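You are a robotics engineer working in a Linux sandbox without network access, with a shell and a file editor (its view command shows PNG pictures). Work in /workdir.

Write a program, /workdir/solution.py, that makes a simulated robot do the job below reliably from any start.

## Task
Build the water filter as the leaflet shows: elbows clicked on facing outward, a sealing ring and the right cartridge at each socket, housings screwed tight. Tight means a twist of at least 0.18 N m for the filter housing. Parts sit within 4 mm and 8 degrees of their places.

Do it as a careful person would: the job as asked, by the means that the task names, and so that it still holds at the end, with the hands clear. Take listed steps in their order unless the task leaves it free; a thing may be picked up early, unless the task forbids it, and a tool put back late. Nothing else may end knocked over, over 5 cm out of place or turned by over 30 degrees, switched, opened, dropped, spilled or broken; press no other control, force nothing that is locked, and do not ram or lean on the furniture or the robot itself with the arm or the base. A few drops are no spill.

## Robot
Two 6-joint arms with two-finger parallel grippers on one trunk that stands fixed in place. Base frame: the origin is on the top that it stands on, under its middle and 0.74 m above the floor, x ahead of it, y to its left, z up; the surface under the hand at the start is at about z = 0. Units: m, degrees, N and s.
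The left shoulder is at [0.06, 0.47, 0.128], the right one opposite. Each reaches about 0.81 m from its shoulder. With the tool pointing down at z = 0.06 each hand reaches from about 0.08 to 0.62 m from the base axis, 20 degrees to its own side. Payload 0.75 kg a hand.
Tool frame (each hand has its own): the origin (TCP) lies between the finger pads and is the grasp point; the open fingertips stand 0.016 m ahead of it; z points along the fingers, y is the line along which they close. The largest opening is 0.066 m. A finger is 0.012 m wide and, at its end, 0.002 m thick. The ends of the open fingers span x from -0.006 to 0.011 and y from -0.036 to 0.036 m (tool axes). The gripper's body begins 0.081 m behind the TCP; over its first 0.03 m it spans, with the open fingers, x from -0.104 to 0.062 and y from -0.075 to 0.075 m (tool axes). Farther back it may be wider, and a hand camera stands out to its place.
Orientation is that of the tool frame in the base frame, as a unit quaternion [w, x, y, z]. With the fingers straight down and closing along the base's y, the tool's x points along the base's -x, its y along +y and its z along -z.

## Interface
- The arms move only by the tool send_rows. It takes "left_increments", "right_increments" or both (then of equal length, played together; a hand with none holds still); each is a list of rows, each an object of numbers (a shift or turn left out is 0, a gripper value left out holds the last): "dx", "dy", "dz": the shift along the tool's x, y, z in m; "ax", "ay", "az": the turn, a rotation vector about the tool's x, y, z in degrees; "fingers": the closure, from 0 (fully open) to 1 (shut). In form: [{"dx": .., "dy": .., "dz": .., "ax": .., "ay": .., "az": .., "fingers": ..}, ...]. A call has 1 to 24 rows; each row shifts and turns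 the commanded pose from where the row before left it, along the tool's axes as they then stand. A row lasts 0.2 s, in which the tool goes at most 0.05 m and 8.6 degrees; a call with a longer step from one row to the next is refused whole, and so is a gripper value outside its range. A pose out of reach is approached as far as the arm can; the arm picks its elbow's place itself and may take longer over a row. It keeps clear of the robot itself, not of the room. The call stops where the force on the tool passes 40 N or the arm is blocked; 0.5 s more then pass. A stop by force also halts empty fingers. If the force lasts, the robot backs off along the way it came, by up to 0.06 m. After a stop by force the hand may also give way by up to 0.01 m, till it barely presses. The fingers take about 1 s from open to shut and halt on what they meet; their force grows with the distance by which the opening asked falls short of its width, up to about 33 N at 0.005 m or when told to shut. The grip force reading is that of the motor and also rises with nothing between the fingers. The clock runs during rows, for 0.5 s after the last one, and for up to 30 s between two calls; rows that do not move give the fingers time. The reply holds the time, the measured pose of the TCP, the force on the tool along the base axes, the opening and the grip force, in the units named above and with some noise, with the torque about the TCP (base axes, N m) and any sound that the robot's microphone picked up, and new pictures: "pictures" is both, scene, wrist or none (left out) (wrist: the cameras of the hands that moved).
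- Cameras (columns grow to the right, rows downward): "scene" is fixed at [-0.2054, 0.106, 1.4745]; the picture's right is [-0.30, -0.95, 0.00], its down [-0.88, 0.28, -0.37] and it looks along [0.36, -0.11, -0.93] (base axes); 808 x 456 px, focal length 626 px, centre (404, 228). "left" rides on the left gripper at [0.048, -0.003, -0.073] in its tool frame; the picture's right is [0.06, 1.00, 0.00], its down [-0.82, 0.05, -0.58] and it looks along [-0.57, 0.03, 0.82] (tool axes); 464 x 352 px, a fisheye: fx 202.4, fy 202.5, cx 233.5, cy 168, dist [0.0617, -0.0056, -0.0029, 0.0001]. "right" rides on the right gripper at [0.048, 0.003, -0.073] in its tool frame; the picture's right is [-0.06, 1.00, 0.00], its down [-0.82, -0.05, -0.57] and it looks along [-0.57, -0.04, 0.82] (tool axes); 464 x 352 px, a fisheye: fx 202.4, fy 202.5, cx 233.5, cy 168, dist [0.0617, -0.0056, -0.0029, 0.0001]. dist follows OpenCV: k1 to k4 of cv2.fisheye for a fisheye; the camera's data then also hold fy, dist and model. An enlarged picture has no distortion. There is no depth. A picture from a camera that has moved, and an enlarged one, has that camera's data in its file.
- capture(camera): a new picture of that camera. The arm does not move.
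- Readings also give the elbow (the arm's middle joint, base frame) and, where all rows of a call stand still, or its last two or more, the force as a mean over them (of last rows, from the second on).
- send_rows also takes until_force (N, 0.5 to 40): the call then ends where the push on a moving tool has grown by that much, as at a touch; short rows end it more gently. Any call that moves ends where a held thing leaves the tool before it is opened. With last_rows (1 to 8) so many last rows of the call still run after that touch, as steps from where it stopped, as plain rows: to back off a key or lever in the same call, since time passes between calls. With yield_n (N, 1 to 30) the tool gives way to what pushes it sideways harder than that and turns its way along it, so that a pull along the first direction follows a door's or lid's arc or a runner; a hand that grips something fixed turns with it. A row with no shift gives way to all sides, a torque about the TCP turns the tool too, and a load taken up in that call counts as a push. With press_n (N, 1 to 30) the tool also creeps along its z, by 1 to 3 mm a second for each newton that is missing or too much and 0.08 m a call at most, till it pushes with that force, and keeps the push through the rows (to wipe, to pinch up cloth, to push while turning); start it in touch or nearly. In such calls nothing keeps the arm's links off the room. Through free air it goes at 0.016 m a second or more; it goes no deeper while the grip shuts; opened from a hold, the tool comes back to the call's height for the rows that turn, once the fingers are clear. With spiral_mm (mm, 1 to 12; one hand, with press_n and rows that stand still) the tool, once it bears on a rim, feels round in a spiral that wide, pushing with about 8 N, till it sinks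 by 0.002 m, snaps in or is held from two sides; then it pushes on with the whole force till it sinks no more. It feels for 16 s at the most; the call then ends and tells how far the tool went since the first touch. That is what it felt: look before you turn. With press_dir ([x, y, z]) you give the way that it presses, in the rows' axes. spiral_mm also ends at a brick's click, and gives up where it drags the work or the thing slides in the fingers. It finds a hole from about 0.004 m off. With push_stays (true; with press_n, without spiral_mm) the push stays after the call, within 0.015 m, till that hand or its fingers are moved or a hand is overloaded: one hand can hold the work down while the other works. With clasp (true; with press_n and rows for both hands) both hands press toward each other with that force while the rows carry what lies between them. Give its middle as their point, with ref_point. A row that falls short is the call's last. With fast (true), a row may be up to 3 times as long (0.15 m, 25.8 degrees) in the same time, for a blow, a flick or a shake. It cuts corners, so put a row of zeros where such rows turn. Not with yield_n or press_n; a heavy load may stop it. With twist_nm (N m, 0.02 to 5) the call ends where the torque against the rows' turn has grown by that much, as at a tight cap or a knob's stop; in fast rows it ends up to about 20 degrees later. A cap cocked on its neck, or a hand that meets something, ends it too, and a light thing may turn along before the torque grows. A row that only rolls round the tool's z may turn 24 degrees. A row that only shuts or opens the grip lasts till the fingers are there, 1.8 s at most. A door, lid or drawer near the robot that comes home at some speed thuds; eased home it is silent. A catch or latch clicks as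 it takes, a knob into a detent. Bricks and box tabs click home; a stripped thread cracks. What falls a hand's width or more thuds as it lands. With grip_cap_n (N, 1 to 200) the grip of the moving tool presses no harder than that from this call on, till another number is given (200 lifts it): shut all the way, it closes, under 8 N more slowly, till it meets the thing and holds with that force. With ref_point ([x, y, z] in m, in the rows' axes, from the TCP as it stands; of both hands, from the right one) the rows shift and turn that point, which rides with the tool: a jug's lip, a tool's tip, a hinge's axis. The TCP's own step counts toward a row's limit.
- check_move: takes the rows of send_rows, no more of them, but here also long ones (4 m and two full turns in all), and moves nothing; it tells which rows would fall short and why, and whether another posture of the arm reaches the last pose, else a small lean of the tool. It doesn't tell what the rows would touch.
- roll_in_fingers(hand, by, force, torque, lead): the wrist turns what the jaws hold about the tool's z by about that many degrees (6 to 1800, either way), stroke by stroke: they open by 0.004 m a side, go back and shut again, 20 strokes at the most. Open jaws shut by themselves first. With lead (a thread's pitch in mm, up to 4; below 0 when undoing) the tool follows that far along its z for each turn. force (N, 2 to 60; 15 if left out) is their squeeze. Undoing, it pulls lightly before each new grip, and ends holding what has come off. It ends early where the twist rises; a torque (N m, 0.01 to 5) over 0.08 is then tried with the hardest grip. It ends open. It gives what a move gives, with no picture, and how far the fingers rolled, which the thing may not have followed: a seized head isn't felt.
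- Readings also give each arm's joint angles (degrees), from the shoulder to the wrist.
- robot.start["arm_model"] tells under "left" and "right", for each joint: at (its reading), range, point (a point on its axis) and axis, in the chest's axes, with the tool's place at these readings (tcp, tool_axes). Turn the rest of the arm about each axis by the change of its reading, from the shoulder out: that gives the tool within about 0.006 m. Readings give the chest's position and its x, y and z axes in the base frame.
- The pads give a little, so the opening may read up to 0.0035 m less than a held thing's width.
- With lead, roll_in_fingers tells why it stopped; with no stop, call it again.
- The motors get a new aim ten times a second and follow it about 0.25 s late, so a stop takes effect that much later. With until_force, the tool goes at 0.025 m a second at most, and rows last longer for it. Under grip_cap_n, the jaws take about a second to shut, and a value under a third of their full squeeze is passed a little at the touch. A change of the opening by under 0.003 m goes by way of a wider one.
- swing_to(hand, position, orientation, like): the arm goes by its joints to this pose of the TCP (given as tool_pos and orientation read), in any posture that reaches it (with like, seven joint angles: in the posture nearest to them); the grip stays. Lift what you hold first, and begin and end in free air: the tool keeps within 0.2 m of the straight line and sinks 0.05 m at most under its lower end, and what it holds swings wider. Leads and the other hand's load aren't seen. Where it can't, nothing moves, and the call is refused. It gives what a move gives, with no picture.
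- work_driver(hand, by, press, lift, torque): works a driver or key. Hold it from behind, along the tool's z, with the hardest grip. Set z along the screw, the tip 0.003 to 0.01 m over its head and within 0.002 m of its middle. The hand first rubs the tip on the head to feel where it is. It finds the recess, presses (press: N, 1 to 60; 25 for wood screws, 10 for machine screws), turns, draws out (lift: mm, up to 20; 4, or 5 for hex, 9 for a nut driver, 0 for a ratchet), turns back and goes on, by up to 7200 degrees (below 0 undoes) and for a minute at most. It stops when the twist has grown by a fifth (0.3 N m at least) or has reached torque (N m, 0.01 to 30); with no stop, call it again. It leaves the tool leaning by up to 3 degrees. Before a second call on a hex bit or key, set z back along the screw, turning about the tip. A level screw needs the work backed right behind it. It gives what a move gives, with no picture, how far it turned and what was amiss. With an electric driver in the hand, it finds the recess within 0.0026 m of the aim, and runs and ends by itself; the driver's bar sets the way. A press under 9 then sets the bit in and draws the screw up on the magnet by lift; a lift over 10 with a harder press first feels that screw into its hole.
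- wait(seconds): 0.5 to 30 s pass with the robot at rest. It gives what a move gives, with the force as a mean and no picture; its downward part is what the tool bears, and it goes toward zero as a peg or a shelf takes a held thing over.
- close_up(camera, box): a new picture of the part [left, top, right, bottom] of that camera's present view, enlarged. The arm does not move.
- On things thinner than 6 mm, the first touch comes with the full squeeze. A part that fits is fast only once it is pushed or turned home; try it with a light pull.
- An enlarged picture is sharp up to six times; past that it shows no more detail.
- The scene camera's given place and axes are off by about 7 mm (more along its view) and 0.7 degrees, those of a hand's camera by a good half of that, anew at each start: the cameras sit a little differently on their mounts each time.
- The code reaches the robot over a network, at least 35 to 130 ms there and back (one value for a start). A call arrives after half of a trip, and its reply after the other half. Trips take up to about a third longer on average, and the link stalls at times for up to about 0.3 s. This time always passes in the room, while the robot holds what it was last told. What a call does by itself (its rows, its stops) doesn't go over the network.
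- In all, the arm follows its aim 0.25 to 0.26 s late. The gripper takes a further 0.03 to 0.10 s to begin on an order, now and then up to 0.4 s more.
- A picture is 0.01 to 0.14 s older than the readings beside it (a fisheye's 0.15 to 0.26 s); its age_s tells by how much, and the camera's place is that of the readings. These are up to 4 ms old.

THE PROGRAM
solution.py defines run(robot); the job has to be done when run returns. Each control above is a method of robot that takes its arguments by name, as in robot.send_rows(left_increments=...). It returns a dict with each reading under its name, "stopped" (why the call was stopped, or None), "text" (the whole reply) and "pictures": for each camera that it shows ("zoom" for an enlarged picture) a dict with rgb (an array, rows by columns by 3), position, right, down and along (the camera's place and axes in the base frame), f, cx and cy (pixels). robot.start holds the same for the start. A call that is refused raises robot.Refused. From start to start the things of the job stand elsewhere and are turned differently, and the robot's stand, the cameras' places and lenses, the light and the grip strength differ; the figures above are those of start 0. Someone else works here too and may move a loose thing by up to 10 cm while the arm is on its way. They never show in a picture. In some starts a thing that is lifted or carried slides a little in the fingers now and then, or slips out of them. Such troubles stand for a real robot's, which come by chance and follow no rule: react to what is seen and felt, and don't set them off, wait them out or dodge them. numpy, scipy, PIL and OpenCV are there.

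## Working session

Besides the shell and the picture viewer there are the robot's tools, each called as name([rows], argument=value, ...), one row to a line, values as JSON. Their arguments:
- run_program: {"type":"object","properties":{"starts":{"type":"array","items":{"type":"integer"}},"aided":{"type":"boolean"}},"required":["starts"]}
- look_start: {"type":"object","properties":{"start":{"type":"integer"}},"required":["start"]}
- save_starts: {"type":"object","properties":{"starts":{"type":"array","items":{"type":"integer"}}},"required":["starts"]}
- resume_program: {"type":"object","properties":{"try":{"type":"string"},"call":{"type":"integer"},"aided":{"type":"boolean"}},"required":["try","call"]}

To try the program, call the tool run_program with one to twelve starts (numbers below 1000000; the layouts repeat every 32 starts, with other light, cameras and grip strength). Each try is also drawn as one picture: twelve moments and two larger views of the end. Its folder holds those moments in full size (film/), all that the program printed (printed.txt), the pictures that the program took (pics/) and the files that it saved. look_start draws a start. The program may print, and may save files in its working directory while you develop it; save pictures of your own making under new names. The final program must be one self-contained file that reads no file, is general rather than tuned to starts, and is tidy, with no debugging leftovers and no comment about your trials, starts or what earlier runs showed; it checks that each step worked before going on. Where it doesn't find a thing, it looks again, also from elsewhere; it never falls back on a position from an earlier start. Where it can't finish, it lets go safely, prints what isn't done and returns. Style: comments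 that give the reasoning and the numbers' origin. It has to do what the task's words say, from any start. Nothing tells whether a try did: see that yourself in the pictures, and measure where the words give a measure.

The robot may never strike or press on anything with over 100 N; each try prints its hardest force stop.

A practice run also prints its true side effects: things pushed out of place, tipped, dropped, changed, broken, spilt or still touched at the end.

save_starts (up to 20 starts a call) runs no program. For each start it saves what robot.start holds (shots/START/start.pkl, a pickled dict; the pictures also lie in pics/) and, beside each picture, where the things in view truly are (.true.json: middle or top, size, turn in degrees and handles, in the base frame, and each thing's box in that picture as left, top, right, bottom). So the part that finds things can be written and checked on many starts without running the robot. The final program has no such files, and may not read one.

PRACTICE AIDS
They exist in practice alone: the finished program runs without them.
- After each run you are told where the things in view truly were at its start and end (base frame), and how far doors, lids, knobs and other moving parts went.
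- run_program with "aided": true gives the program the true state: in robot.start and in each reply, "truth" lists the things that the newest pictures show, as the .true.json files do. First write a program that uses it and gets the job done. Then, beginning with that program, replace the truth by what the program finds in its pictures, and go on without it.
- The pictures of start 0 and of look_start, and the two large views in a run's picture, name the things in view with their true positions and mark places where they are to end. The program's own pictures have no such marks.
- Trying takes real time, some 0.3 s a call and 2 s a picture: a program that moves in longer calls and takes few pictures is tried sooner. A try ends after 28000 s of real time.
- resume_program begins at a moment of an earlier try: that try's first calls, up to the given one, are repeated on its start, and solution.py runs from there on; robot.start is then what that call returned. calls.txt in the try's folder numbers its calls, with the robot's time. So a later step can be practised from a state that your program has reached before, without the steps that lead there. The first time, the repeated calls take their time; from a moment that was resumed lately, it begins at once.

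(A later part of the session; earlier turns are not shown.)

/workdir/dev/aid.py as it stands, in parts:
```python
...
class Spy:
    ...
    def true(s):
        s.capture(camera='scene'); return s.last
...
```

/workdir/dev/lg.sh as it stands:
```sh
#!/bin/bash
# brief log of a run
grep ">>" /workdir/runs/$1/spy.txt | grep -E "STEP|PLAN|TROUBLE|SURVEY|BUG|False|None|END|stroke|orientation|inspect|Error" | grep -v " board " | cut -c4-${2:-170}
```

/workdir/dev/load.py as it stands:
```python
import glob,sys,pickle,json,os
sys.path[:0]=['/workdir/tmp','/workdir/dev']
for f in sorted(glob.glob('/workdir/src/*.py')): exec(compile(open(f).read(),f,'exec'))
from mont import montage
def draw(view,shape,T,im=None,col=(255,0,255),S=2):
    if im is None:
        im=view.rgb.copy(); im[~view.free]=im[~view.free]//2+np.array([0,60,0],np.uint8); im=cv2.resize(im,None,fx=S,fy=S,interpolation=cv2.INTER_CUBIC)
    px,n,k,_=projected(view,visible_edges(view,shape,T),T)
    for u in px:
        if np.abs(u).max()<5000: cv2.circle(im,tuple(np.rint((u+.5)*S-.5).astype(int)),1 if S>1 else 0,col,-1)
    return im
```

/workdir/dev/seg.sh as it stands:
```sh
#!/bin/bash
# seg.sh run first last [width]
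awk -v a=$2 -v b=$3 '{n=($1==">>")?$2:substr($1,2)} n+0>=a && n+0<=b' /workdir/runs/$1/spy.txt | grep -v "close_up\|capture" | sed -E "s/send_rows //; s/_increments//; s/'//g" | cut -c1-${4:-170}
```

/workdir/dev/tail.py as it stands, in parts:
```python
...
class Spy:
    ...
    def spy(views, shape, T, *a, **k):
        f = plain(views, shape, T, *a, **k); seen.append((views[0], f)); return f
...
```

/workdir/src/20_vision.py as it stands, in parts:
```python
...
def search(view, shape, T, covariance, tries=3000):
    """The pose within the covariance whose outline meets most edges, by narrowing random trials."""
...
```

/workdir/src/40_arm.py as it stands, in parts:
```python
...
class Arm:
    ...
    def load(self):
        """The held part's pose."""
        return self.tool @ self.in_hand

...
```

View /workdir/tmp/a.png

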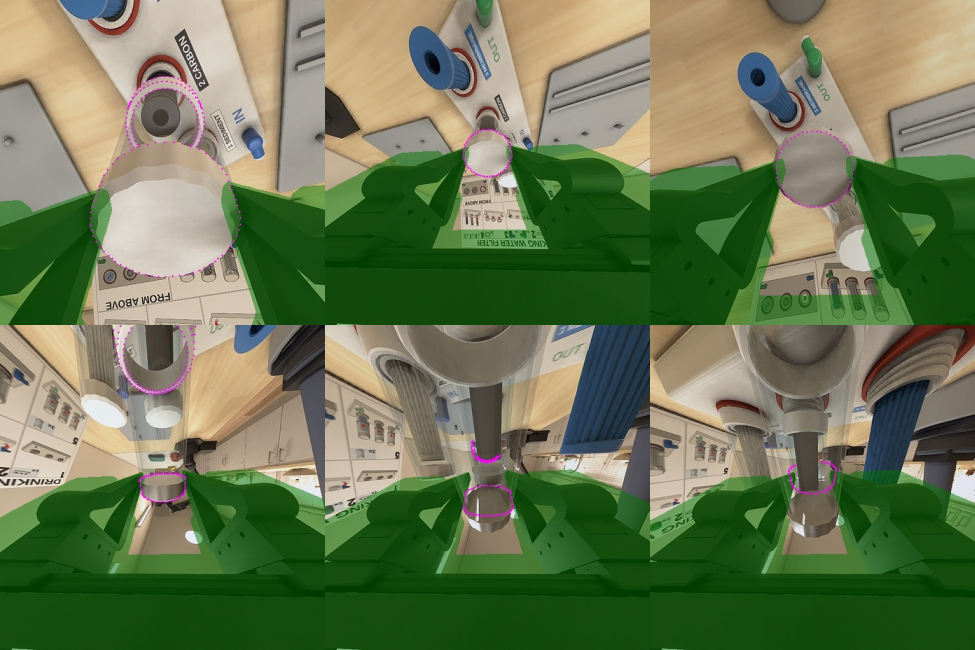

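```bash
cd /workdir/dev; cat > el.py <<'E'
import glob,re,sys
for r in sorted(glob.glob('/workdir/runs/0[23][0-9]_*')):
    try: L=open(r+'/spy.txt').read().split('\n')
    except: continue
    if r.split('/')[-1][:3]<'028': continue
    for i,l in enumerate(L):
        if 'press_n\': 13' in l and 'spiral' not in l:
            held=[x for x in L[i-8:i] if ' held ' in x]
            low=[x for x in L[i-8:i] if ' lower ' in x]
            n=sum('press_n' in x for x in L[i:i+3]); sp=any('spiral' in x for x in L[i-6:i])
            f=lambda s: re.search(r'\[([-0-9., ]+)\]',s).group(1)
            print(r[-11:], l.split()[0], 'presses',n,'snap' if any('snap' in x for x in L[i:i+3]) else 'NONE','spiral' if sp else '', '| low',low[-1].split(')')[1][:60] if low else '', '| held', held[-1].split('foot')[-1][:50] if held else '', held[-1].split(' w ')[1][:6] if held else '')
E
python3 el.py | cut -c1-210; ./seg.sh 039_start51 150 181 200 | cut -c1-200
```

```text
028_start15 #115 presses 1 snap  | low  [ 1.   1.1 10.1]mm [ 0.4 -0.4  0.1]deg F [3.  2.3 5.2] | held  [ 0.7  0.9 10.3]mm [ 0.2 -0.2  0.1]deg 0.0179
028_start15 #157 presses 1 snap  | low  [ 0.8 -0.1 10.4]mm [ 0.  -0.4 -0.1]deg F [ 6.7  7.5 -0.2] | held  [ 0.8 -0.2 10.3]mm [-0.3  0.2  0.2]deg 0.0181
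028_start21 #159 presses 1 snap  | low  [ 1.   0.6 10.2]mm [ 0.2 -0.   0.3]deg F [1.1 2.1 2.3] | held  [ 1.   0.6 10.2]mm [0.1 0.  0.2]deg 0.0177
028_start21 #300 presses 1 snap  | low  [0.1 0.6 7.9]mm [ 0.4 -0.2 -0. ]deg F [5.2 7.9 0.8] | held  [0.  0.6 7.7]mm [ 0.3 -0.   0.1]deg 0.0322
/029_start0 #281 presses 1 snap  | low  [ 0.7 -0.1  9.3]mm [ 0.2  0.1 -0.3]deg F [ 5.8  7.7 -0.2] | held  [ 0.7 -0.2  9.3]mm [0.1 0.2 0. ]deg 0.032 
/029_start0 #327 presses 1 snap  | low  [-0.4 -0.5  8.1]mm [-0.5  0.2 -0.1]deg F [-0.6 -5.2  0.1] | held  [-0.4 -0.5  8. ]mm [-0.7  0.3 -0.1]deg 0.0319
/029_start7 #254 presses 1 snap  | low  [-0.3 -1.3 10.3]mm [-0.2  0.3 -0.2]deg F [-0.6 -1.9  0.7] | held  [-0.3 -1.2 10.3]mm [-0.1  0.5 -0.2]deg 0.0317
030_start11 #115 presses 1 snap  | low  [ 0.1 -0.3  7.6]mm [0.2 0.1 0. ]deg F [ 1.3  0.4 -1.7] | held  [0.9 0.1 7.5]mm [ 1.  -1.7  0.2]deg 0.018 
030_start11 #155 presses 1 snap  | low  [-0.6  0.5  9.7]mm [0.2 0.1 0.1]deg F [4.4 5.7 0.5] | held  [-0.7  0.5  9.7]mm [0.2 0.1 0.1]deg 0.0177
/030_start4 #302 presses 1 snap  | low  [-0.2  0.3  9.8]mm [ 0.4  0.  -0. ]deg F [-0.1  1.4  1.6] | held  [-0.2  0.2  9.9]mm [ 0.4 -0.2 -0.2]deg 0.0177
/030_start4 #453 presses 1 snap  | low  [0.3 0.7 8.3]mm [ 0.  -0.1  0.1]deg F [1.2 0.7 1.3] | held  [0.2 0.7 8.4]mm [0.2 0.1 0.3]deg 0.0179
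/033_start4 #138 presses 1 snap  | low  [-0.1 -0.4  9.4]mm [-0.1 -0.2  0.1]deg F [0.3 1.1 1.3] | held  [-0.1 -0.4  9.4]mm [-0.1 -0.3 -0.1]deg 0.0177
/033_start4 #296 presses 1 snap  | low  [ 0.  -0.2 10.5]mm [-0.2 -0.   0.4]deg F [0.9 0.5 0.7] | held  [-0.1 -0.2 10.6]mm [-0.  -0.1  0.6]deg 0.0178
035_start33 #150 presses 3 NONE spiral | low  [ 0.5 -1.8 11.7]mm [-0.3 -0.2 -0.1]deg F [ 0.3 -1.3  6.6] | held  [-0.7 -3.4 -1.1]mm [-0.3  0.3 -2. ]deg 0.0317
035_start33 #277 presses 1 snap  | low  [ 0.3 -0.1  9.9]mm [ 0.  -0.2 -0.2]deg F [ 3.2 -5.7 -0.7] | held  [ 0.2 -0.2 10.1]mm [-0.1  0.  -0.2]deg 0.0177
035_start34 #114 presses 1 snap  | low  [0.4 0.7 8.8]mm [-0.  -0.2  0. ]deg F [ 2.8  6.3 -0.6] | held  [0.3 0.5 9. ]mm [-0.2 -0.4 -0.1]deg 0.0181
035_start34 #158 presses 1 snap  | low  [-0.2  1.1 10.3]mm [ 0.3 -0.1 -0.1]deg F [2.7 3.  4. ] | held  [-0.1  1.8 10.9]mm [ 3.9 -0.  -0.6]deg 0.018 
035_start40 #112 presses 1 snap  | low  [-0.5  0.3  8.9]mm [-0.1  0.2 -0.2]deg F [-0.4  0.3  2.2] | held  [-0.5  0.3  9. ]mm [-0.1  0.2 -0.3]deg 0.0178
035_start40 #161 presses 1 snap  | low  [-0.2 -0.4  8. ]mm [-0.3 -0.3  0.1]deg F [0.9 0.6 0.9] | held  [-0.3 -0.4  8. ]mm [-0.1  0.1 -0. ]deg 0.0178
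035_start44 #186 presses 1 snap  | low  [-0.9  0.5 10.3]mm [ 0.3  0.1 -0.2]deg F [ 0.7 -4.4  0.4] | held  [-1.1  0.5 10.4]mm [ 0.1  0.4 -0.7]deg 0.0174
035_start44 #277 presses 1 snap  | low  [0.2 0.6 8.1]mm [-0.  -0.  -0.1]deg F [-1.7 -1.1  1.4] | held  [0.2 0.  8.1]mm [-0.3 -0.1 -0.3]deg 0.0316
036_start33 #429 presses 1 snap  | low  [-0.3 -0.4  8.8]mm [0.1 0.  0.1]deg F [ 0.7 -0.3  0.8] | held  [-0.3 -0.4  8.8]mm [0.2 0.1 0. ]deg 0.0177
038_start37 #111 presses 1 snap  | low  [0.4 0.5 9.4]mm [0.1 0.1 0. ]deg F [1.6 1.1 1.7] | held  [-0.2 -0.   9.7]mm [-0.5  1.3 -0.5]deg 0.0178
038_start37 #254 presses 1 snap  | low  [-0.  -0.7  9.2]mm [-0.3  0.1  0.1]deg F [-1.  -0.7  1.4] | held  [-0.1 -0.8  9.3]mm [-0.3  0.1  0.1]deg 0.0177
038_start41 #116 presses 1 snap  | low  [-0.2  0.8  9.9]mm [ 0.1 -0.1  0.1]deg F [ 0.3 -0.8  1.2] | held  [-0.2  0.7 10. ]mm [-0.1  0.   0.3]deg 0.0327
038_start41 #163 presses 1 snap  | low  [-0.6 -0.8  8.9]mm [-0.3  0.2 -0.1]deg F [-1.1 -1.9  0.6] | held  [-0.7 -0.8  8.9]mm [-0.2  0.1 -0.2]deg 0.0179
038_start42 #138 presses 1 snap  | low  [-0.   0.4  8.1]mm [-0.  -0.1  0.3]deg F [0.4 0.9 1.4] | held  [-0.   0.4  8.1]mm [ 0.  -0.3  0.2]deg 0.0178
038_start42 #186 presses 1 snap  | low  [0.6 0.3 9.8]mm [ 0.1 -0.1  0.2]deg F [-1.2 -1.6  1. ] | held  [ 0.4  0.3 10. ]mm [0.1 0.  0.2]deg 0.018 
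039_start45 #156 presses 1 snap  | low  [0.2 1.1 9. ]mm [-0.   0.1 -0. ]deg F [-0.1  0.8  1.3] | held  [0.3 1.1 9. ]mm [-0.   0.  -0.2]deg 0.0178
039_start46 #117 presses 1 snap  | low  [ 0.6 -0.2  8.1]mm [0.  0.2 0.3]deg F [0.4 1.4 1.9] | held  [ 0.4 -0.2  8.2]mm [-0.2  0.5  0.3]deg 0.0324
039_start46 #166 presses 1 snap  | low  [ 0.1 -0.7  8.5]mm [-0.3  0.1 -0.1]deg F [-2.2 -5.8 -0.8] | held  [ 0.  -0.7  8.5]mm [-0.2  0.3  0.1]deg 0.0323
039_start48 #118 presses 1 snap  | low  [ 0.2  0.2 10.1]mm [-0.   0.1  0.3]deg F [1.5 2.9 0.6] | held  [ 0.1  0.2 10.1]mm [0.  0.1 0.4]deg 0.0176
039_start48 #165 presses 1 snap  | low  [ 1.4  0.7 10.4]mm [ 0.5 -0.1 -0.1]deg F [2.3 3.1 3.9] | held  [ 0.4  0.3 10.9]mm [ 0.   1.2 -0.2]deg 0.0178
039_start49 #119 presses 1 snap  | low  [-0.9 -0.5  8.8]mm [-0.4  0.2 -0. ]deg F [ 2.   1.3 -1.3] | held  [-0.9 -0.5  8.6]mm [-0.2  0.2  0. ]deg 0.0321
039_start49 #160 presses 1 snap  | low  [ 1.6 -0.3  7.6]mm [ 0.1 -0.4  0.3]deg F [0.5 0.8 1.1] | held  [ 1.6 -0.3  7.7]mm [ 0.1 -0.5  0.3]deg 0.0179
039_start51 #125 presses 1 snap  | low  [-0.3  0.1 10. ]mm [-0.1  0.   0. ]deg F [-0.4 -0.4 -1.4] | held  [-0.4  0.1 10. ]mm [0.  0.3 0.2]deg 0.0181
039_start51 #171 presses 3 NONE  | low  [-0.3 -0.5 10.4]mm [-0.   0.3 -0.1]deg F [-1.1 -4.1  3.8] | held  [-0.3 -0.5 10.4]mm [ 0.2  0.1 -0.5]deg 0.0182
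039_start51 #272 presses 1 snap  | low  [1.  0.5 9.5]mm [ 0.1  0.1 -0.5]deg F [ 1.9 -0.6  2.6] | held  [1.1 0.4 9.5]mm [ 0.2 -0.  -0.7]deg 0.0176
039_start52 #113 presses 1 snap  | low  [-0.5 -0.6  9.4]mm [-0.1  0.1  0.1]deg F [ 0.8 -0.8  1.2] | held  [-0.7 -0.9  9.4]mm [-0.2  0.1 -0.7]deg 0.032 
039_start52 #162 presses 1 snap  | low  [-0.   0.7  9.3]mm [ 0.1  0.1 -0.1]deg F [-0.1 -0.3  0.5] | held  [-0.1  0.7  9.3]mm [0.2 0.3 0.1]deg 0.0175
039_start58 #112 presses 1 snap  | low  [0.5 0.2 8.5]mm [ 0.1 -0.3  0.1]deg F [0.1 1.2 1.4] | held  [0.4 0.3 8.5]mm [ 0.6 -0.1 -0. ]deg 0.0327
039_start58 #159 presses 1 snap  | low  [-0.9 -0.3 10.4]mm [0.  0.5 0.1]deg F [-1.9 -1.6  0.7] | held  [-1.  -0.4 10.5]mm [0.2 0.3 0.3]deg 0.0177
039_start59 #115 presses 1 snap  | low  [-0.8 -2.4  9.5]mm [-0.6  0.5 -0.2]deg F [-2.9 -3.7  2.3] | held  [-1.1 -1.5  9.3]mm [1.8 1.3 0.7]deg 0.0323
039_start59 #157 presses 1 snap  | low  [ 0.6  1.3 10.3]mm [0.1 0.1 0.1]deg F [0.4 0.7 1.8] | held  [ 0.5  1.4 10.3]mm [ 0.2  0.3 -0. ]deg 0.0176
>> 150 held True sup 0.96 n110 tool-in-part [-0.5  0.8 -0.2] [-0.1  0.9  0.3] w 0.0182 
#151 t=278.1 {right: 24} [0.2131, -0.0641, 0.1452] F[-0.8, -3.4, -0.7] M[0.07, 0.02, 0.01] w=0.0182 
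#152 t=280.3 {right: 8} [0.1532, 0.0087, 0.137] F[-0.9, -4.6, -0.1] M[0.14, -0.01, 0.02] w=0.0182 
>> 153 base sup 0.98 n158 [-1.7  0.   0.1]mm [-0.  -0.  -0.3]deg local [-0.5 -0.2  0.1]mm [-0.  -0.  -0.2]deg
>> 154 held True sup 0.88 n99 tool-in-part [-0.2  0.  -0.1] [0.6 2.9 0.4] w 0.0182 
#155 t=282.5 {right: 5} [0.1507, 0.0118, 0.0841] F[0.0, 1.1, 1.6] M[-0.09, -0.01, 0.03] w=0.0182 
>> 156 held True sup 1.00 n115 tool-in-part [ 0.4  0.2 -0.6] [-0.4 -3.6 -0.8] w 0.0182 
>> 157 base sup 0.97 n145 [-1.2  0.2  0.4]mm [-0.  -0.1 -0. ]deg local [-0.5  0.1  0.4]mm [-0.  -0.1 -0. ]deg
#158 t=284.9 {right: 6} [0.148, 0.0101, 0.08] F[-0.5, -3.5, 0.1] M[0.05, 0.02, 0.0] w=0.0182 
>> 158 lower 21 (1) [ 0.1 -1.3 20.9]mm [-0.6 -0.2 -0.2]deg F [-0.5 -3.5  0.1]
>> 159 base sup 0.93 n137 [-1.3 -0.1  0.8]mm [-0.1 -0.1 -0. ]deg local [-0.5 -0.2  0.8]mm [-0.1 -0.1 -0.1]deg
>> 160 held True sup 0.91 n85 tool-in-part [-0.5 -0.3  0.7] [0.3 3.  1. ] w 0.0182 foot [ 1.4 -1.5 21.4]mm [-1.5 -3.1  0.8]deg
#161 t=286.8 {right: 4} [0.1476, 0.0115, 0.0764] F[1.3, 5.6, -0.1] M[-0.11, 0.03, -0.02] w=0.0182 
#162 t=287.8 {right: 2} [0.1491, 0.0105, 0.0758] F[1.7, 5.3, -0.2] M[-0.07, 0.04, 0.01] w=0.0182 
#163 t=288.7 {right: 2} [0.1452, 0.0101, 0.0756] F[-0.9, -1.9, 0.4] M[0.04, -0.07, 0.01] w=0.0182 
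#164 t=289.7 {right: 2} [0.1485, 0.0096, 0.0753] F[-0.4, -1.4, 1.1] M[-0.08, 0.04, -0.03] w=0.0182 
#165 t=290.8 {right: 2} [0.1456, 0.0101, 0.0754] F[-0.3, -2.9, 0.2] M[0.03, -0.01, 0.03] w=0.0182 
#166 t=291.8 {right: 2} [0.1472, 0.0118, 0.0747] F[-1.8, 0.0, 0.3] M[-0.13, -0.02, -0.04] w=0.0182 
#167 t=293.0 {right: 3} [0.1467, 0.0092, 0.0699] F[0.1, 2.0, 1.7] M[-0.08, 0.03, -0.04] w=0.0182 
#168 t=294.2 {right: 3} [0.1468, 0.0097, 0.0696] F[0.2, 0.1, 1.4] M[-0.09, 0.03, 0.02] w=0.0182 
#169 t=295.4 {right: 3} [0.1471, 0.0098, 0.0689] F[-1.1, -4.1, 3.8] M[0.07, -0.07, -0.01] w=0.0182 
>> 169 lower 9 (3) [-0.3 -0.5 10.4]mm [-0.   0.3 -0.1]deg F [-1.1 -4.1  3.8]
>> 170 held True sup 0.92 n86 tool-in-part [ 0.   0.2 -0. ] [ 0.3  0.  -0.4] w 0.0182 foot [-0.3 -0.5 10.4]mm [ 0.2  0.1 -0.5]deg
#171 t=298.1 {right: 10, press_n: 13} [0.143, 0.0133, 0.0578] F[-2.4, -3.1, 16.5] M[-0.29, 0.08, -0.04] w=0.0183 
#172 t=300.7 {right: 10, press_n: 17} [0.143, 0.0133, 0.0576] F[-2.0, -4.3, 15.9] M[-0.24, 0.09, 0.0] w=0.0183 
#173 t=303.3 {right: 10, press_n: 21} [0.1427, 0.0137, 0.0519] F[-3.1, -7.1, 21.5] M[-0.27, 0.12, -0.07] w=0.0183 
>> 173 TROUBLE the green elbow did not click
>> 173 RECOVER
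#174 t=304.3 {left: 2, grip_cap_n: 200} [0.2648, 0.4104, 0.3016] F[0.4, -0.1, 0.5] M[-0.01, -0.04, -0.02] w=0.066 
#175 t=305.3 {left: 2, grip_cap_n: 200} [0.2648, 0.4104, 0.3016] F[0.0, 0.5, -0.6] M[0.02, 0.01, -0.02] w=0.066 
#176 t=307.3 {right: 7} [0.1576, 0.0082, 0.0685] F[-0.1, -0.1, -2.1] M[0.1, 0.0, -0.02] w=0.0183 
#177 t=313.1 {right: 24} [0.1097, -0.1891, 0.0789] F[1.1, 3.6, -1.1] M[-0.09, -0.02, 0.0] w=0.0183 
#178 t=315.3 {right: 8} [0.1052, -0.2133, 0.0702] F[-0.4, 2.8, 0.3] M[-0.11, 0.02, -0.02] w=0.0183 
>> 180 held True sup 0.95 n93 x8 tool-in-part [-7.5  0.4 11.2] [-0.3 46.8  0.2] w 0.0183 foot [ -45.  -221.5   23. ]mm [ -62.3   21.9 -154.5]deg
#181 t=320.6 {right: 10} [0.0988, -0.2149, 0.0286] F[1.4, -2.2, 1.5] M[0.06, 0.13, 0.04] w=0.0183 
```

```bash
cd /workdir/dev; ./seg.sh 039_start52 108 120 200 | cut -c1-200; grep ">> .* base " /workdir/runs/039_start52/spy.txt | awk '{print $2, $0}' | sed -E 's/^[0-9]+ >> //' | cut -c1-100 | awk 'NR%2==0' ; ./lg.sh 039_start52 | grep STEP
```

```text
#108 t=217.1 {left: 2} [0.1753, 0.0141, 0.0661] F[-0.8, -0.7, -0.1] M[-0.01, -0.04, 0.05] w=0.032 
#109 t=218.3 {left: 3} [0.1767, 0.0133, 0.0653] F[0.4, 0.2, 1.6] M[0.0, 0.07, -0.07] w=0.032 
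#110 t=219.5 {left: 3} [0.1757, 0.0135, 0.0627] F[1.1, -1.1, 0.5] M[0.04, -0.07, 0.05] w=0.032 
#111 t=220.7 {left: 3} [0.1744, 0.0134, 0.059] F[0.8, -0.8, 1.2] M[0.03, -0.06, -0.03] w=0.032 
>> 111 lower 9 (3) [-0.5 -0.6  9.4]mm [-0.1  0.1  0.1]deg F [ 0.8 -0.8  1.2]
>> 112 held True sup 0.97 n111 tool-in-part [ 0.  -0.1 -0.1] [-0.7  0.2 -0.5] w 0.032 foot [-0.7 -0.9  9.4]mm [-0.2  0.1 -0.7]deg
#113 t=223.7 {left: 10, press_n: 13} [0.1737, 0.0126, 0.0486] F[-0.1, 5.6, 12.7] M[-0.1, 0.09, -0.01] w=0.032 heard: snap
#114 t=224.9 {left: 2, grip_cap_n: 200} [0.174, 0.0137, 0.0434] F[0.6, 0.5, 0.7] M[-0.02, 0.1, -0.06] w=0.0442 
#115 t=226.5 {left: 5} [0.1839, 0.028, 0.0545] F[1.6, -1.8, -2.9] M[0.0, -0.04, 0.11] w=0.0442 
#116 t=228.3 {left: 6} [0.1981, 0.0538, 0.0728] F[2.5, -3.3, -2.5] M[0.0, -0.04, 0.12] w=0.0442 
>> 117 base sup 0.97 n125 [ 0.7 -0.3  0.2]mm [ 0.  -0.  -0.1]deg local [ 0.3 -0.   0.2]mm [ 0. -0.  0.]deg
>> 118 see True sup 0.99 n148 [-1.  -0.8 -0.9]mm [ 1.1 -0.3 -1. ]deg
>> 118 SEATED blue elbow True
>> 118 STEP green elbow t=228.3 real=331 cpu=48
#119 t=234.4 {left: 22} [0.2608, 0.42, 0.2965] F[1.2, -0.5, 1.7] M[-0.05, -0.06, -0.02] w=0.0442 
#120 t=239.8 {right: 24} [0.2383, -0.3578, 0.0993] F[-0.5, 0.3, 1.1] M[-0.02, 0.09, 0.09] w=0.0662 
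98 base sup 0.98 n165 [1.  0.1 0.4]mm [-0.1 -0.1  0.1]deg local [ 0.8 -0.2  0.4]mm [-0.1 -0.1  0.1]d
117 base sup 0.97 n125 [ 0.7 -0.3  0.2]mm [ 0.  -0.  -0.1]deg local [ 0.3 -0.   0.2]mm [ 0. -0.  0.]
150 base sup 0.99 n124 [-0.1 -0.2 -0.4]mm [-0.1 -0.   0.1]deg local [-0.1 -0.2 -0.4]mm [-0.1 -0.   0
166 base sup 1.00 n148 [-0.1 -0.3 -0.5]mm [-0.1  0.  -0.1]deg local [-0.1 -0.3 -0.5]mm [-0.1  0.  -0
187 base sup 0.93 n101 [ 0.2  0.1 -0.5]mm [-0.  -0.  -0.1]deg local [ 0.1  0.2 -0.5]mm [-0. -0. -0.]
201 base sup 1.00 n153 [-0.   0.1 -0.2]mm [ 0.  -0.1  0. ]deg local [ 0.2  0.1 -0.2]mm [ 0.  -0.1 -0
222 base sup 0.93 n154 [ 0.1 -0.  -0.4]mm [-0.  -0.1  0.2]deg local [ 0.2 -0.  -0.4]mm [-0.  -0.1  0
237 base sup 1.00 n207 [ 0.2  0.3 -0.1]mm [ 0.  -0.1  0. ]deg local [ 0.2  0.2 -0.1]mm [ 0.  -0.1  0
257 base sup 0.92 n124 [0.3 0.1 0.3]mm [-0.  -0.1  0.1]deg local [0.2 0.1 0.3]mm [-0.  -0.1  0. ]deg
276 base sup 0.99 n179 [-0.  -0.2  0.2]mm [-0.  -0.1  0.1]deg local [ 0.1 -0.1  0.2]mm [-0.  -0.1 -0
298 base sup 1.00 n97 [-0.5 -1.2  0.1]mm [-0.1  0.  -0.1]deg local [-0.3 -0.7  0.1]mm [-0.1  0.   0.
319 base sup 0.96 n100 [ 0.  -0.5  0.1]mm [-0. -0.  0.]deg local [ 0.1 -0.4  0.1]mm [-0. -0.  0.]deg
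342 base sup 0.98 n112 [-0.2  0.4 -0.3]mm [ 0.1 -0.   0.1]deg local [-0.1  0.3 -0.3]mm [ 0.1 -0.   0
360 base sup 0.96 n171 [ 0.4  0.  -0.2]mm [ 0.  -0.1 -0. ]deg local [ 0.3  0.1 -0.2]mm [ 0.  -0.1 -0
380 base sup 0.99 n96 [-0.5  0.9 -0.1]mm [0.1 0.  0.1]deg local [-0.1  0.4 -0.1]mm [0.1 0.  0. ]deg
402 base sup 0.88 n183 [ 0.2  0.1 -0.1]mm [ 0.  -0.   0.1]deg local [ 0.2  0.  -0.1]mm [ 0.  -0.   0
431 base sup 0.97 n72 [ 0.7  0.2 -0.3]mm [ 0.  -0.1  0.1]deg local [ 0.3  0.  -0.3]mm [ 0.  -0.1  0.
519 base sup 0.94 n102 [ 1.6 -6.  -0.1]mm [-0.  -0.  -2.9]deg local [ 0.  -0.3 -0.1]mm [-0. -0. -0.]
573 base sup 1.00 n134 [-0.7 -0.  -0.1]mm [-0.   0.1  0. ]deg local [-0.4 -0.1 -0.1]mm [-0.   0.1  0
600 base sup 0.99 n151 [ 0.1  0.1 -0.1]mm [-0. -0. -0.]deg local [ 0.1  0.  -0.1]mm [-0. -0. -0.]deg
741 base sup 0.97 n226 [-0.7  2.2  0.7]mm [ 0.2 -0.   0.1]deg local [-0.1  1.5  0.7]mm [ 0.2 -0.   0
75 STEP blue elbow t=120.2 real=161 cpu=22
118 STEP green elbow t=228.3 real=331 cpu=48
167 STEP sealing ring t=313.6 real=435 cpu=66
202 STEP sealing ring t=364.5 real=496 cpu=76
238 STEP sealing ring t=412.7 real=553 cpu=81
277 STEP membrane cartridge t=460.1 real=606 cpu=86
320 STEP carbon cartridge t=517.4 real=667 cpu=94
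361 STEP sediment cartridge t=570.2 real=724 cpu=101
403 STEP filter housing t=625.3 real=800 cpu=108
520 STEP filter housing t=843.9 real=1067 cpu=119
687 STEP filter housing t=1137.1 real=1438 cpu=134
```

```bash
cd /workdir/dev; cat kk.py; cat ed.py; sed -n 1,40p mc.py; ls /workdir/shots/0/pics; python3 -c "
import json;d=json.load(open('/workdir/shots/0/pics/000_scene.true.json'));print(json.dumps(d)[:1500])"
```

```text
from load import *
import types,load
np.set_printoptions(suppress=True,linewidth=200)
m=types.ModuleType('sol'); m.__dict__.update(load.__dict__); sys.modules['sol']=m
def mm(v): return np.round(np.asarray(v)*1000,1)
def dd(A,B):
    d=difference(A,B); R=A[:3,:3]; return f"{mm(R@d[:3])}mm {np.round(np.degrees(R@d[3:]),1)}deg"
def K(f):
    o=pickle.load(open(f if f[0]=='/' else '/workdir/runs/'+f,'rb'))
    def fix(v):
        if isinstance(v,list): return [fix(x) for x in v]
        if isinstance(v,View): v.log=v.log.astype(np.float32)
        return v
    return fix(o)
def marks(view,shape,T,S=2,reach=2):
    im=np.clip(np.exp(view.log)-12,0,255).astype(np.uint8); im[~view.free]=im[~view.free]//2+np.array([0,60,0],np.uint8); im=cv2.resize(im,None,fx=S,fy=S,interpolation=cv2.INTER_CUBIC)
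    e=visible_edges(view,shape,T); px,n,k,_=projected(view,e,T); seen=view.shows(px+np.array([-2,0,2])[:,None,None]*n).all(0)
    sl,off,found=edge_offsets(view,e,T,reach); ok=found&(np.abs(off)<np.maximum(1.2,.0004*np.linalg.norm(sl[:,:3],axis=1)))
    for u,g,f in zip(px[seen],ok,found): cv2.circle(im,tuple(np.rint((u+.5)*S-.5).astype(int).tolist()),1,(0,255,255) if g else (255,0,0) if f else (255,0,255),-1)
    return im
def show(ims,cols=3,scale=1): montage(ims,cols,'/workdir/tmp/a.png',scale)
def pics_at(run,arm,kind='zoom'):
    out=[]; cam=(arm.read_pose@arm.nominal_mount)[:3,3]
    for f in sorted(glob.glob(f'/workdir/runs/{run}/pics/*_{kind}.json')):
        d=json.load(open(f))
        if np.linalg.norm(np.array(d['position'])-cam)<.0025: d['rgb']=cv2.imread(f[:-4]+'png')[:,:,::-1]; out.append(d)
    return out
def edit(path,*pairs):
    p='/workdir/'+(path if '/' in path else 'src/'+path); s=open(p).read()
    for a,b in zip(pairs[::2],pairs[1::2]):
        assert s.count(a)==1,(path,s.count(a),a[:80]); s=s.replace(a,b)
    open(p,'w').write(s)
def between(path,a,b,new):
    p='/workdir/'+(path if '/' in path else 'src/'+path); s=open(p).read(); assert s.count(a)==1,(a,s.count(a)); i=s.index(a); j=s.index(b,i+1) if b else len(s)
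    open(p,'w').write(s[:i]+new+s[j:])
from kk import *
import time
rnd=np.random.default_rng(int(sys.argv[1])); kinds=sys.argv[3].split(',')
runs=[r for r in sorted(glob.glob('/workdir/runs/03[0-9]_*')) if glob.glob(r+'/ck_[78][0-9].pkl')]
for n in range(int(sys.argv[2])):
    r=runs[rnd.integers(len(runs))]; j=K(glob.glob(r+'/ck_[78][0-9].pkl')[0]); b=j.bench; P=j.hands.planner
    steps=j.steps(); k=rnd.choice([i for i,s in enumerate(steps) if s[0][0].kind in kinds])
    for parts,seat in steps[:k]:
        p=next(p for p in parts if p.seat is None); p.seat=seat
    parts,seat=steps[k]; part=rnd.choice([p for p in parts if p.seat is None]); m0=part.middle
    blocks=b.blocks([part])
    for _ in range(1000):
        tipped={'elbow':[rx(0),rx(0),rx(90),rx(270),ry(46)],'ring':[rx(0)]}.get(part.kind,[rx(0),ry(90)]); A=rz(rnd.uniform(0,360))@tipped[rnd.integers(len(tipped))]
        if part.kind=='elbow' and abs(A[2,1])>.9: A=A@rz(-6*np.sign(A[2,1]))
        xy=m0*[1,1,0]+rz(rnd.uniform(0,360))@[rnd.uniform(.04,.1),0,0]
        on=[np.abs(apply(inv(bd.pose),xy)[:2]).max()<.12 for bd in b.boards]
        T=shifted(part.resting(A,BOARD[2]*any(on)),xy); sk=apply(T,part.skin())+.003*Z
        if min(bl.distance(sk).min() for bl in blocks)>.002 and TABLE_Y[0]+.01<sk[:,1].min() and sk[:,1].max()<TABLE_Y[1]: break
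    part.pose=T; t=time.time(); o=f'{r[-12:]} {part.name} {mm(part.middle).round()} tilt {part.tilt:.0f}: '
    for _ in range(4):
        q=P.blocker(part)
        if q is None: break
        m=P.plan(q,None); o+=f'[{q.kind} {m.cost:.1f}] '
        if m.arm is None: break
        q.pose=m.stage
    for _ in range(4):
        m=P.plan(part,seat)
        if m.arm is None: o+='NONE'; pickle.dump((j,part,seat),open(f'/workdir/tmp/none_{sys.argv[1]}_{n}.pkl','wb')); o+=f' #{n}'; break
        sp=Space(m.arm,b.blocks([part]),part.opening); o+=f'{m.cost:.1f}(gap {mm(sp.clearance_at((m.rest@m.grip)[None])[0])}) '
        if m.stage is None: break
        part.pose=m.stage
    print(o,f'{time.time()-t:.0f}s',flush=True)
000_left.json
000_left.png
000_left.true.json
000_right.json
000_right.png
000_right.true.json
000_scene.json
000_scene.png
000_scene.true.json
{"time_s": 0.0, "things": [{"name": "filter base", "centre": [0.254, 0.008, 0.027], "size": [0.27, 0.13, 0.054], "yaw": 166.0, "tilt": 0, "foot_top_z": [0.0, 0.054], "box": [358, 218, 418, 328]}, {"name": "sealing ring", "centre": [0.288, 0.389, 0.023], "size": [0.057, 0.057, 0.005], "yaw": 72.0, "tilt": 0, "foot_top_z": [0.02, 0.025], "box": [229, 293, 243, 316]}, {"name": "sediment cartridge", "centre": [0.333, 0.296, 0.065], "size": [0.032, 0.03, 0.105], "yaw": 31.0, "tilt": 0, "foot_top_z": [0.012, 0.117], "box": [252, 259, 272, 283]}, {"name": "sealing ring", "centre": [0.262, 0.311, 0.023], "size": [0.057, 0.057, 0.005], "yaw": 72.0, "tilt": 0, "foot_top_z": [0.02, 0.025], "box": [253, 293, 277, 316]}, {"name": "carbon cartridge", "centre": [0.406, 0.182, 0.065], "size": [0.032, 0.03, 0.105], "yaw": -72.0, "tilt": 0, "foot_top_z": [0.012, 0.117], "box": [294, 224, 307, 243]}, {"name": "sealing ring", "centre": [0.237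, 0.233, 0.023], "size": [0.057, 0.057, 0.005], "yaw": 72.0, "tilt": 0, "foot_top_z": [0.02, 0.025], "box": [287, 293, 311, 317]}, {"name": "membrane cartridge", "centre": [0.42, 0.341, 0.065], "size": [0.032, 0.03, 0.105], "yaw": 49.0, "tilt": 0, "foot_top_z": [0.012, 0.117], "box": [222, 229, 239, 250]}, {"name": "filter housing", "centre": [0.426, -0.239, 0.075], "size": [0.056, 0.056, 0.125], "yaw": -5.0, "tilt": 0, "foot_top_z": [0.012, 0.137], "box": [452, 151, 474, 193]}, {"name": "filter housing", "centre": [0.427, -0.343, 0.075], "size": [0.056, 0.0
```

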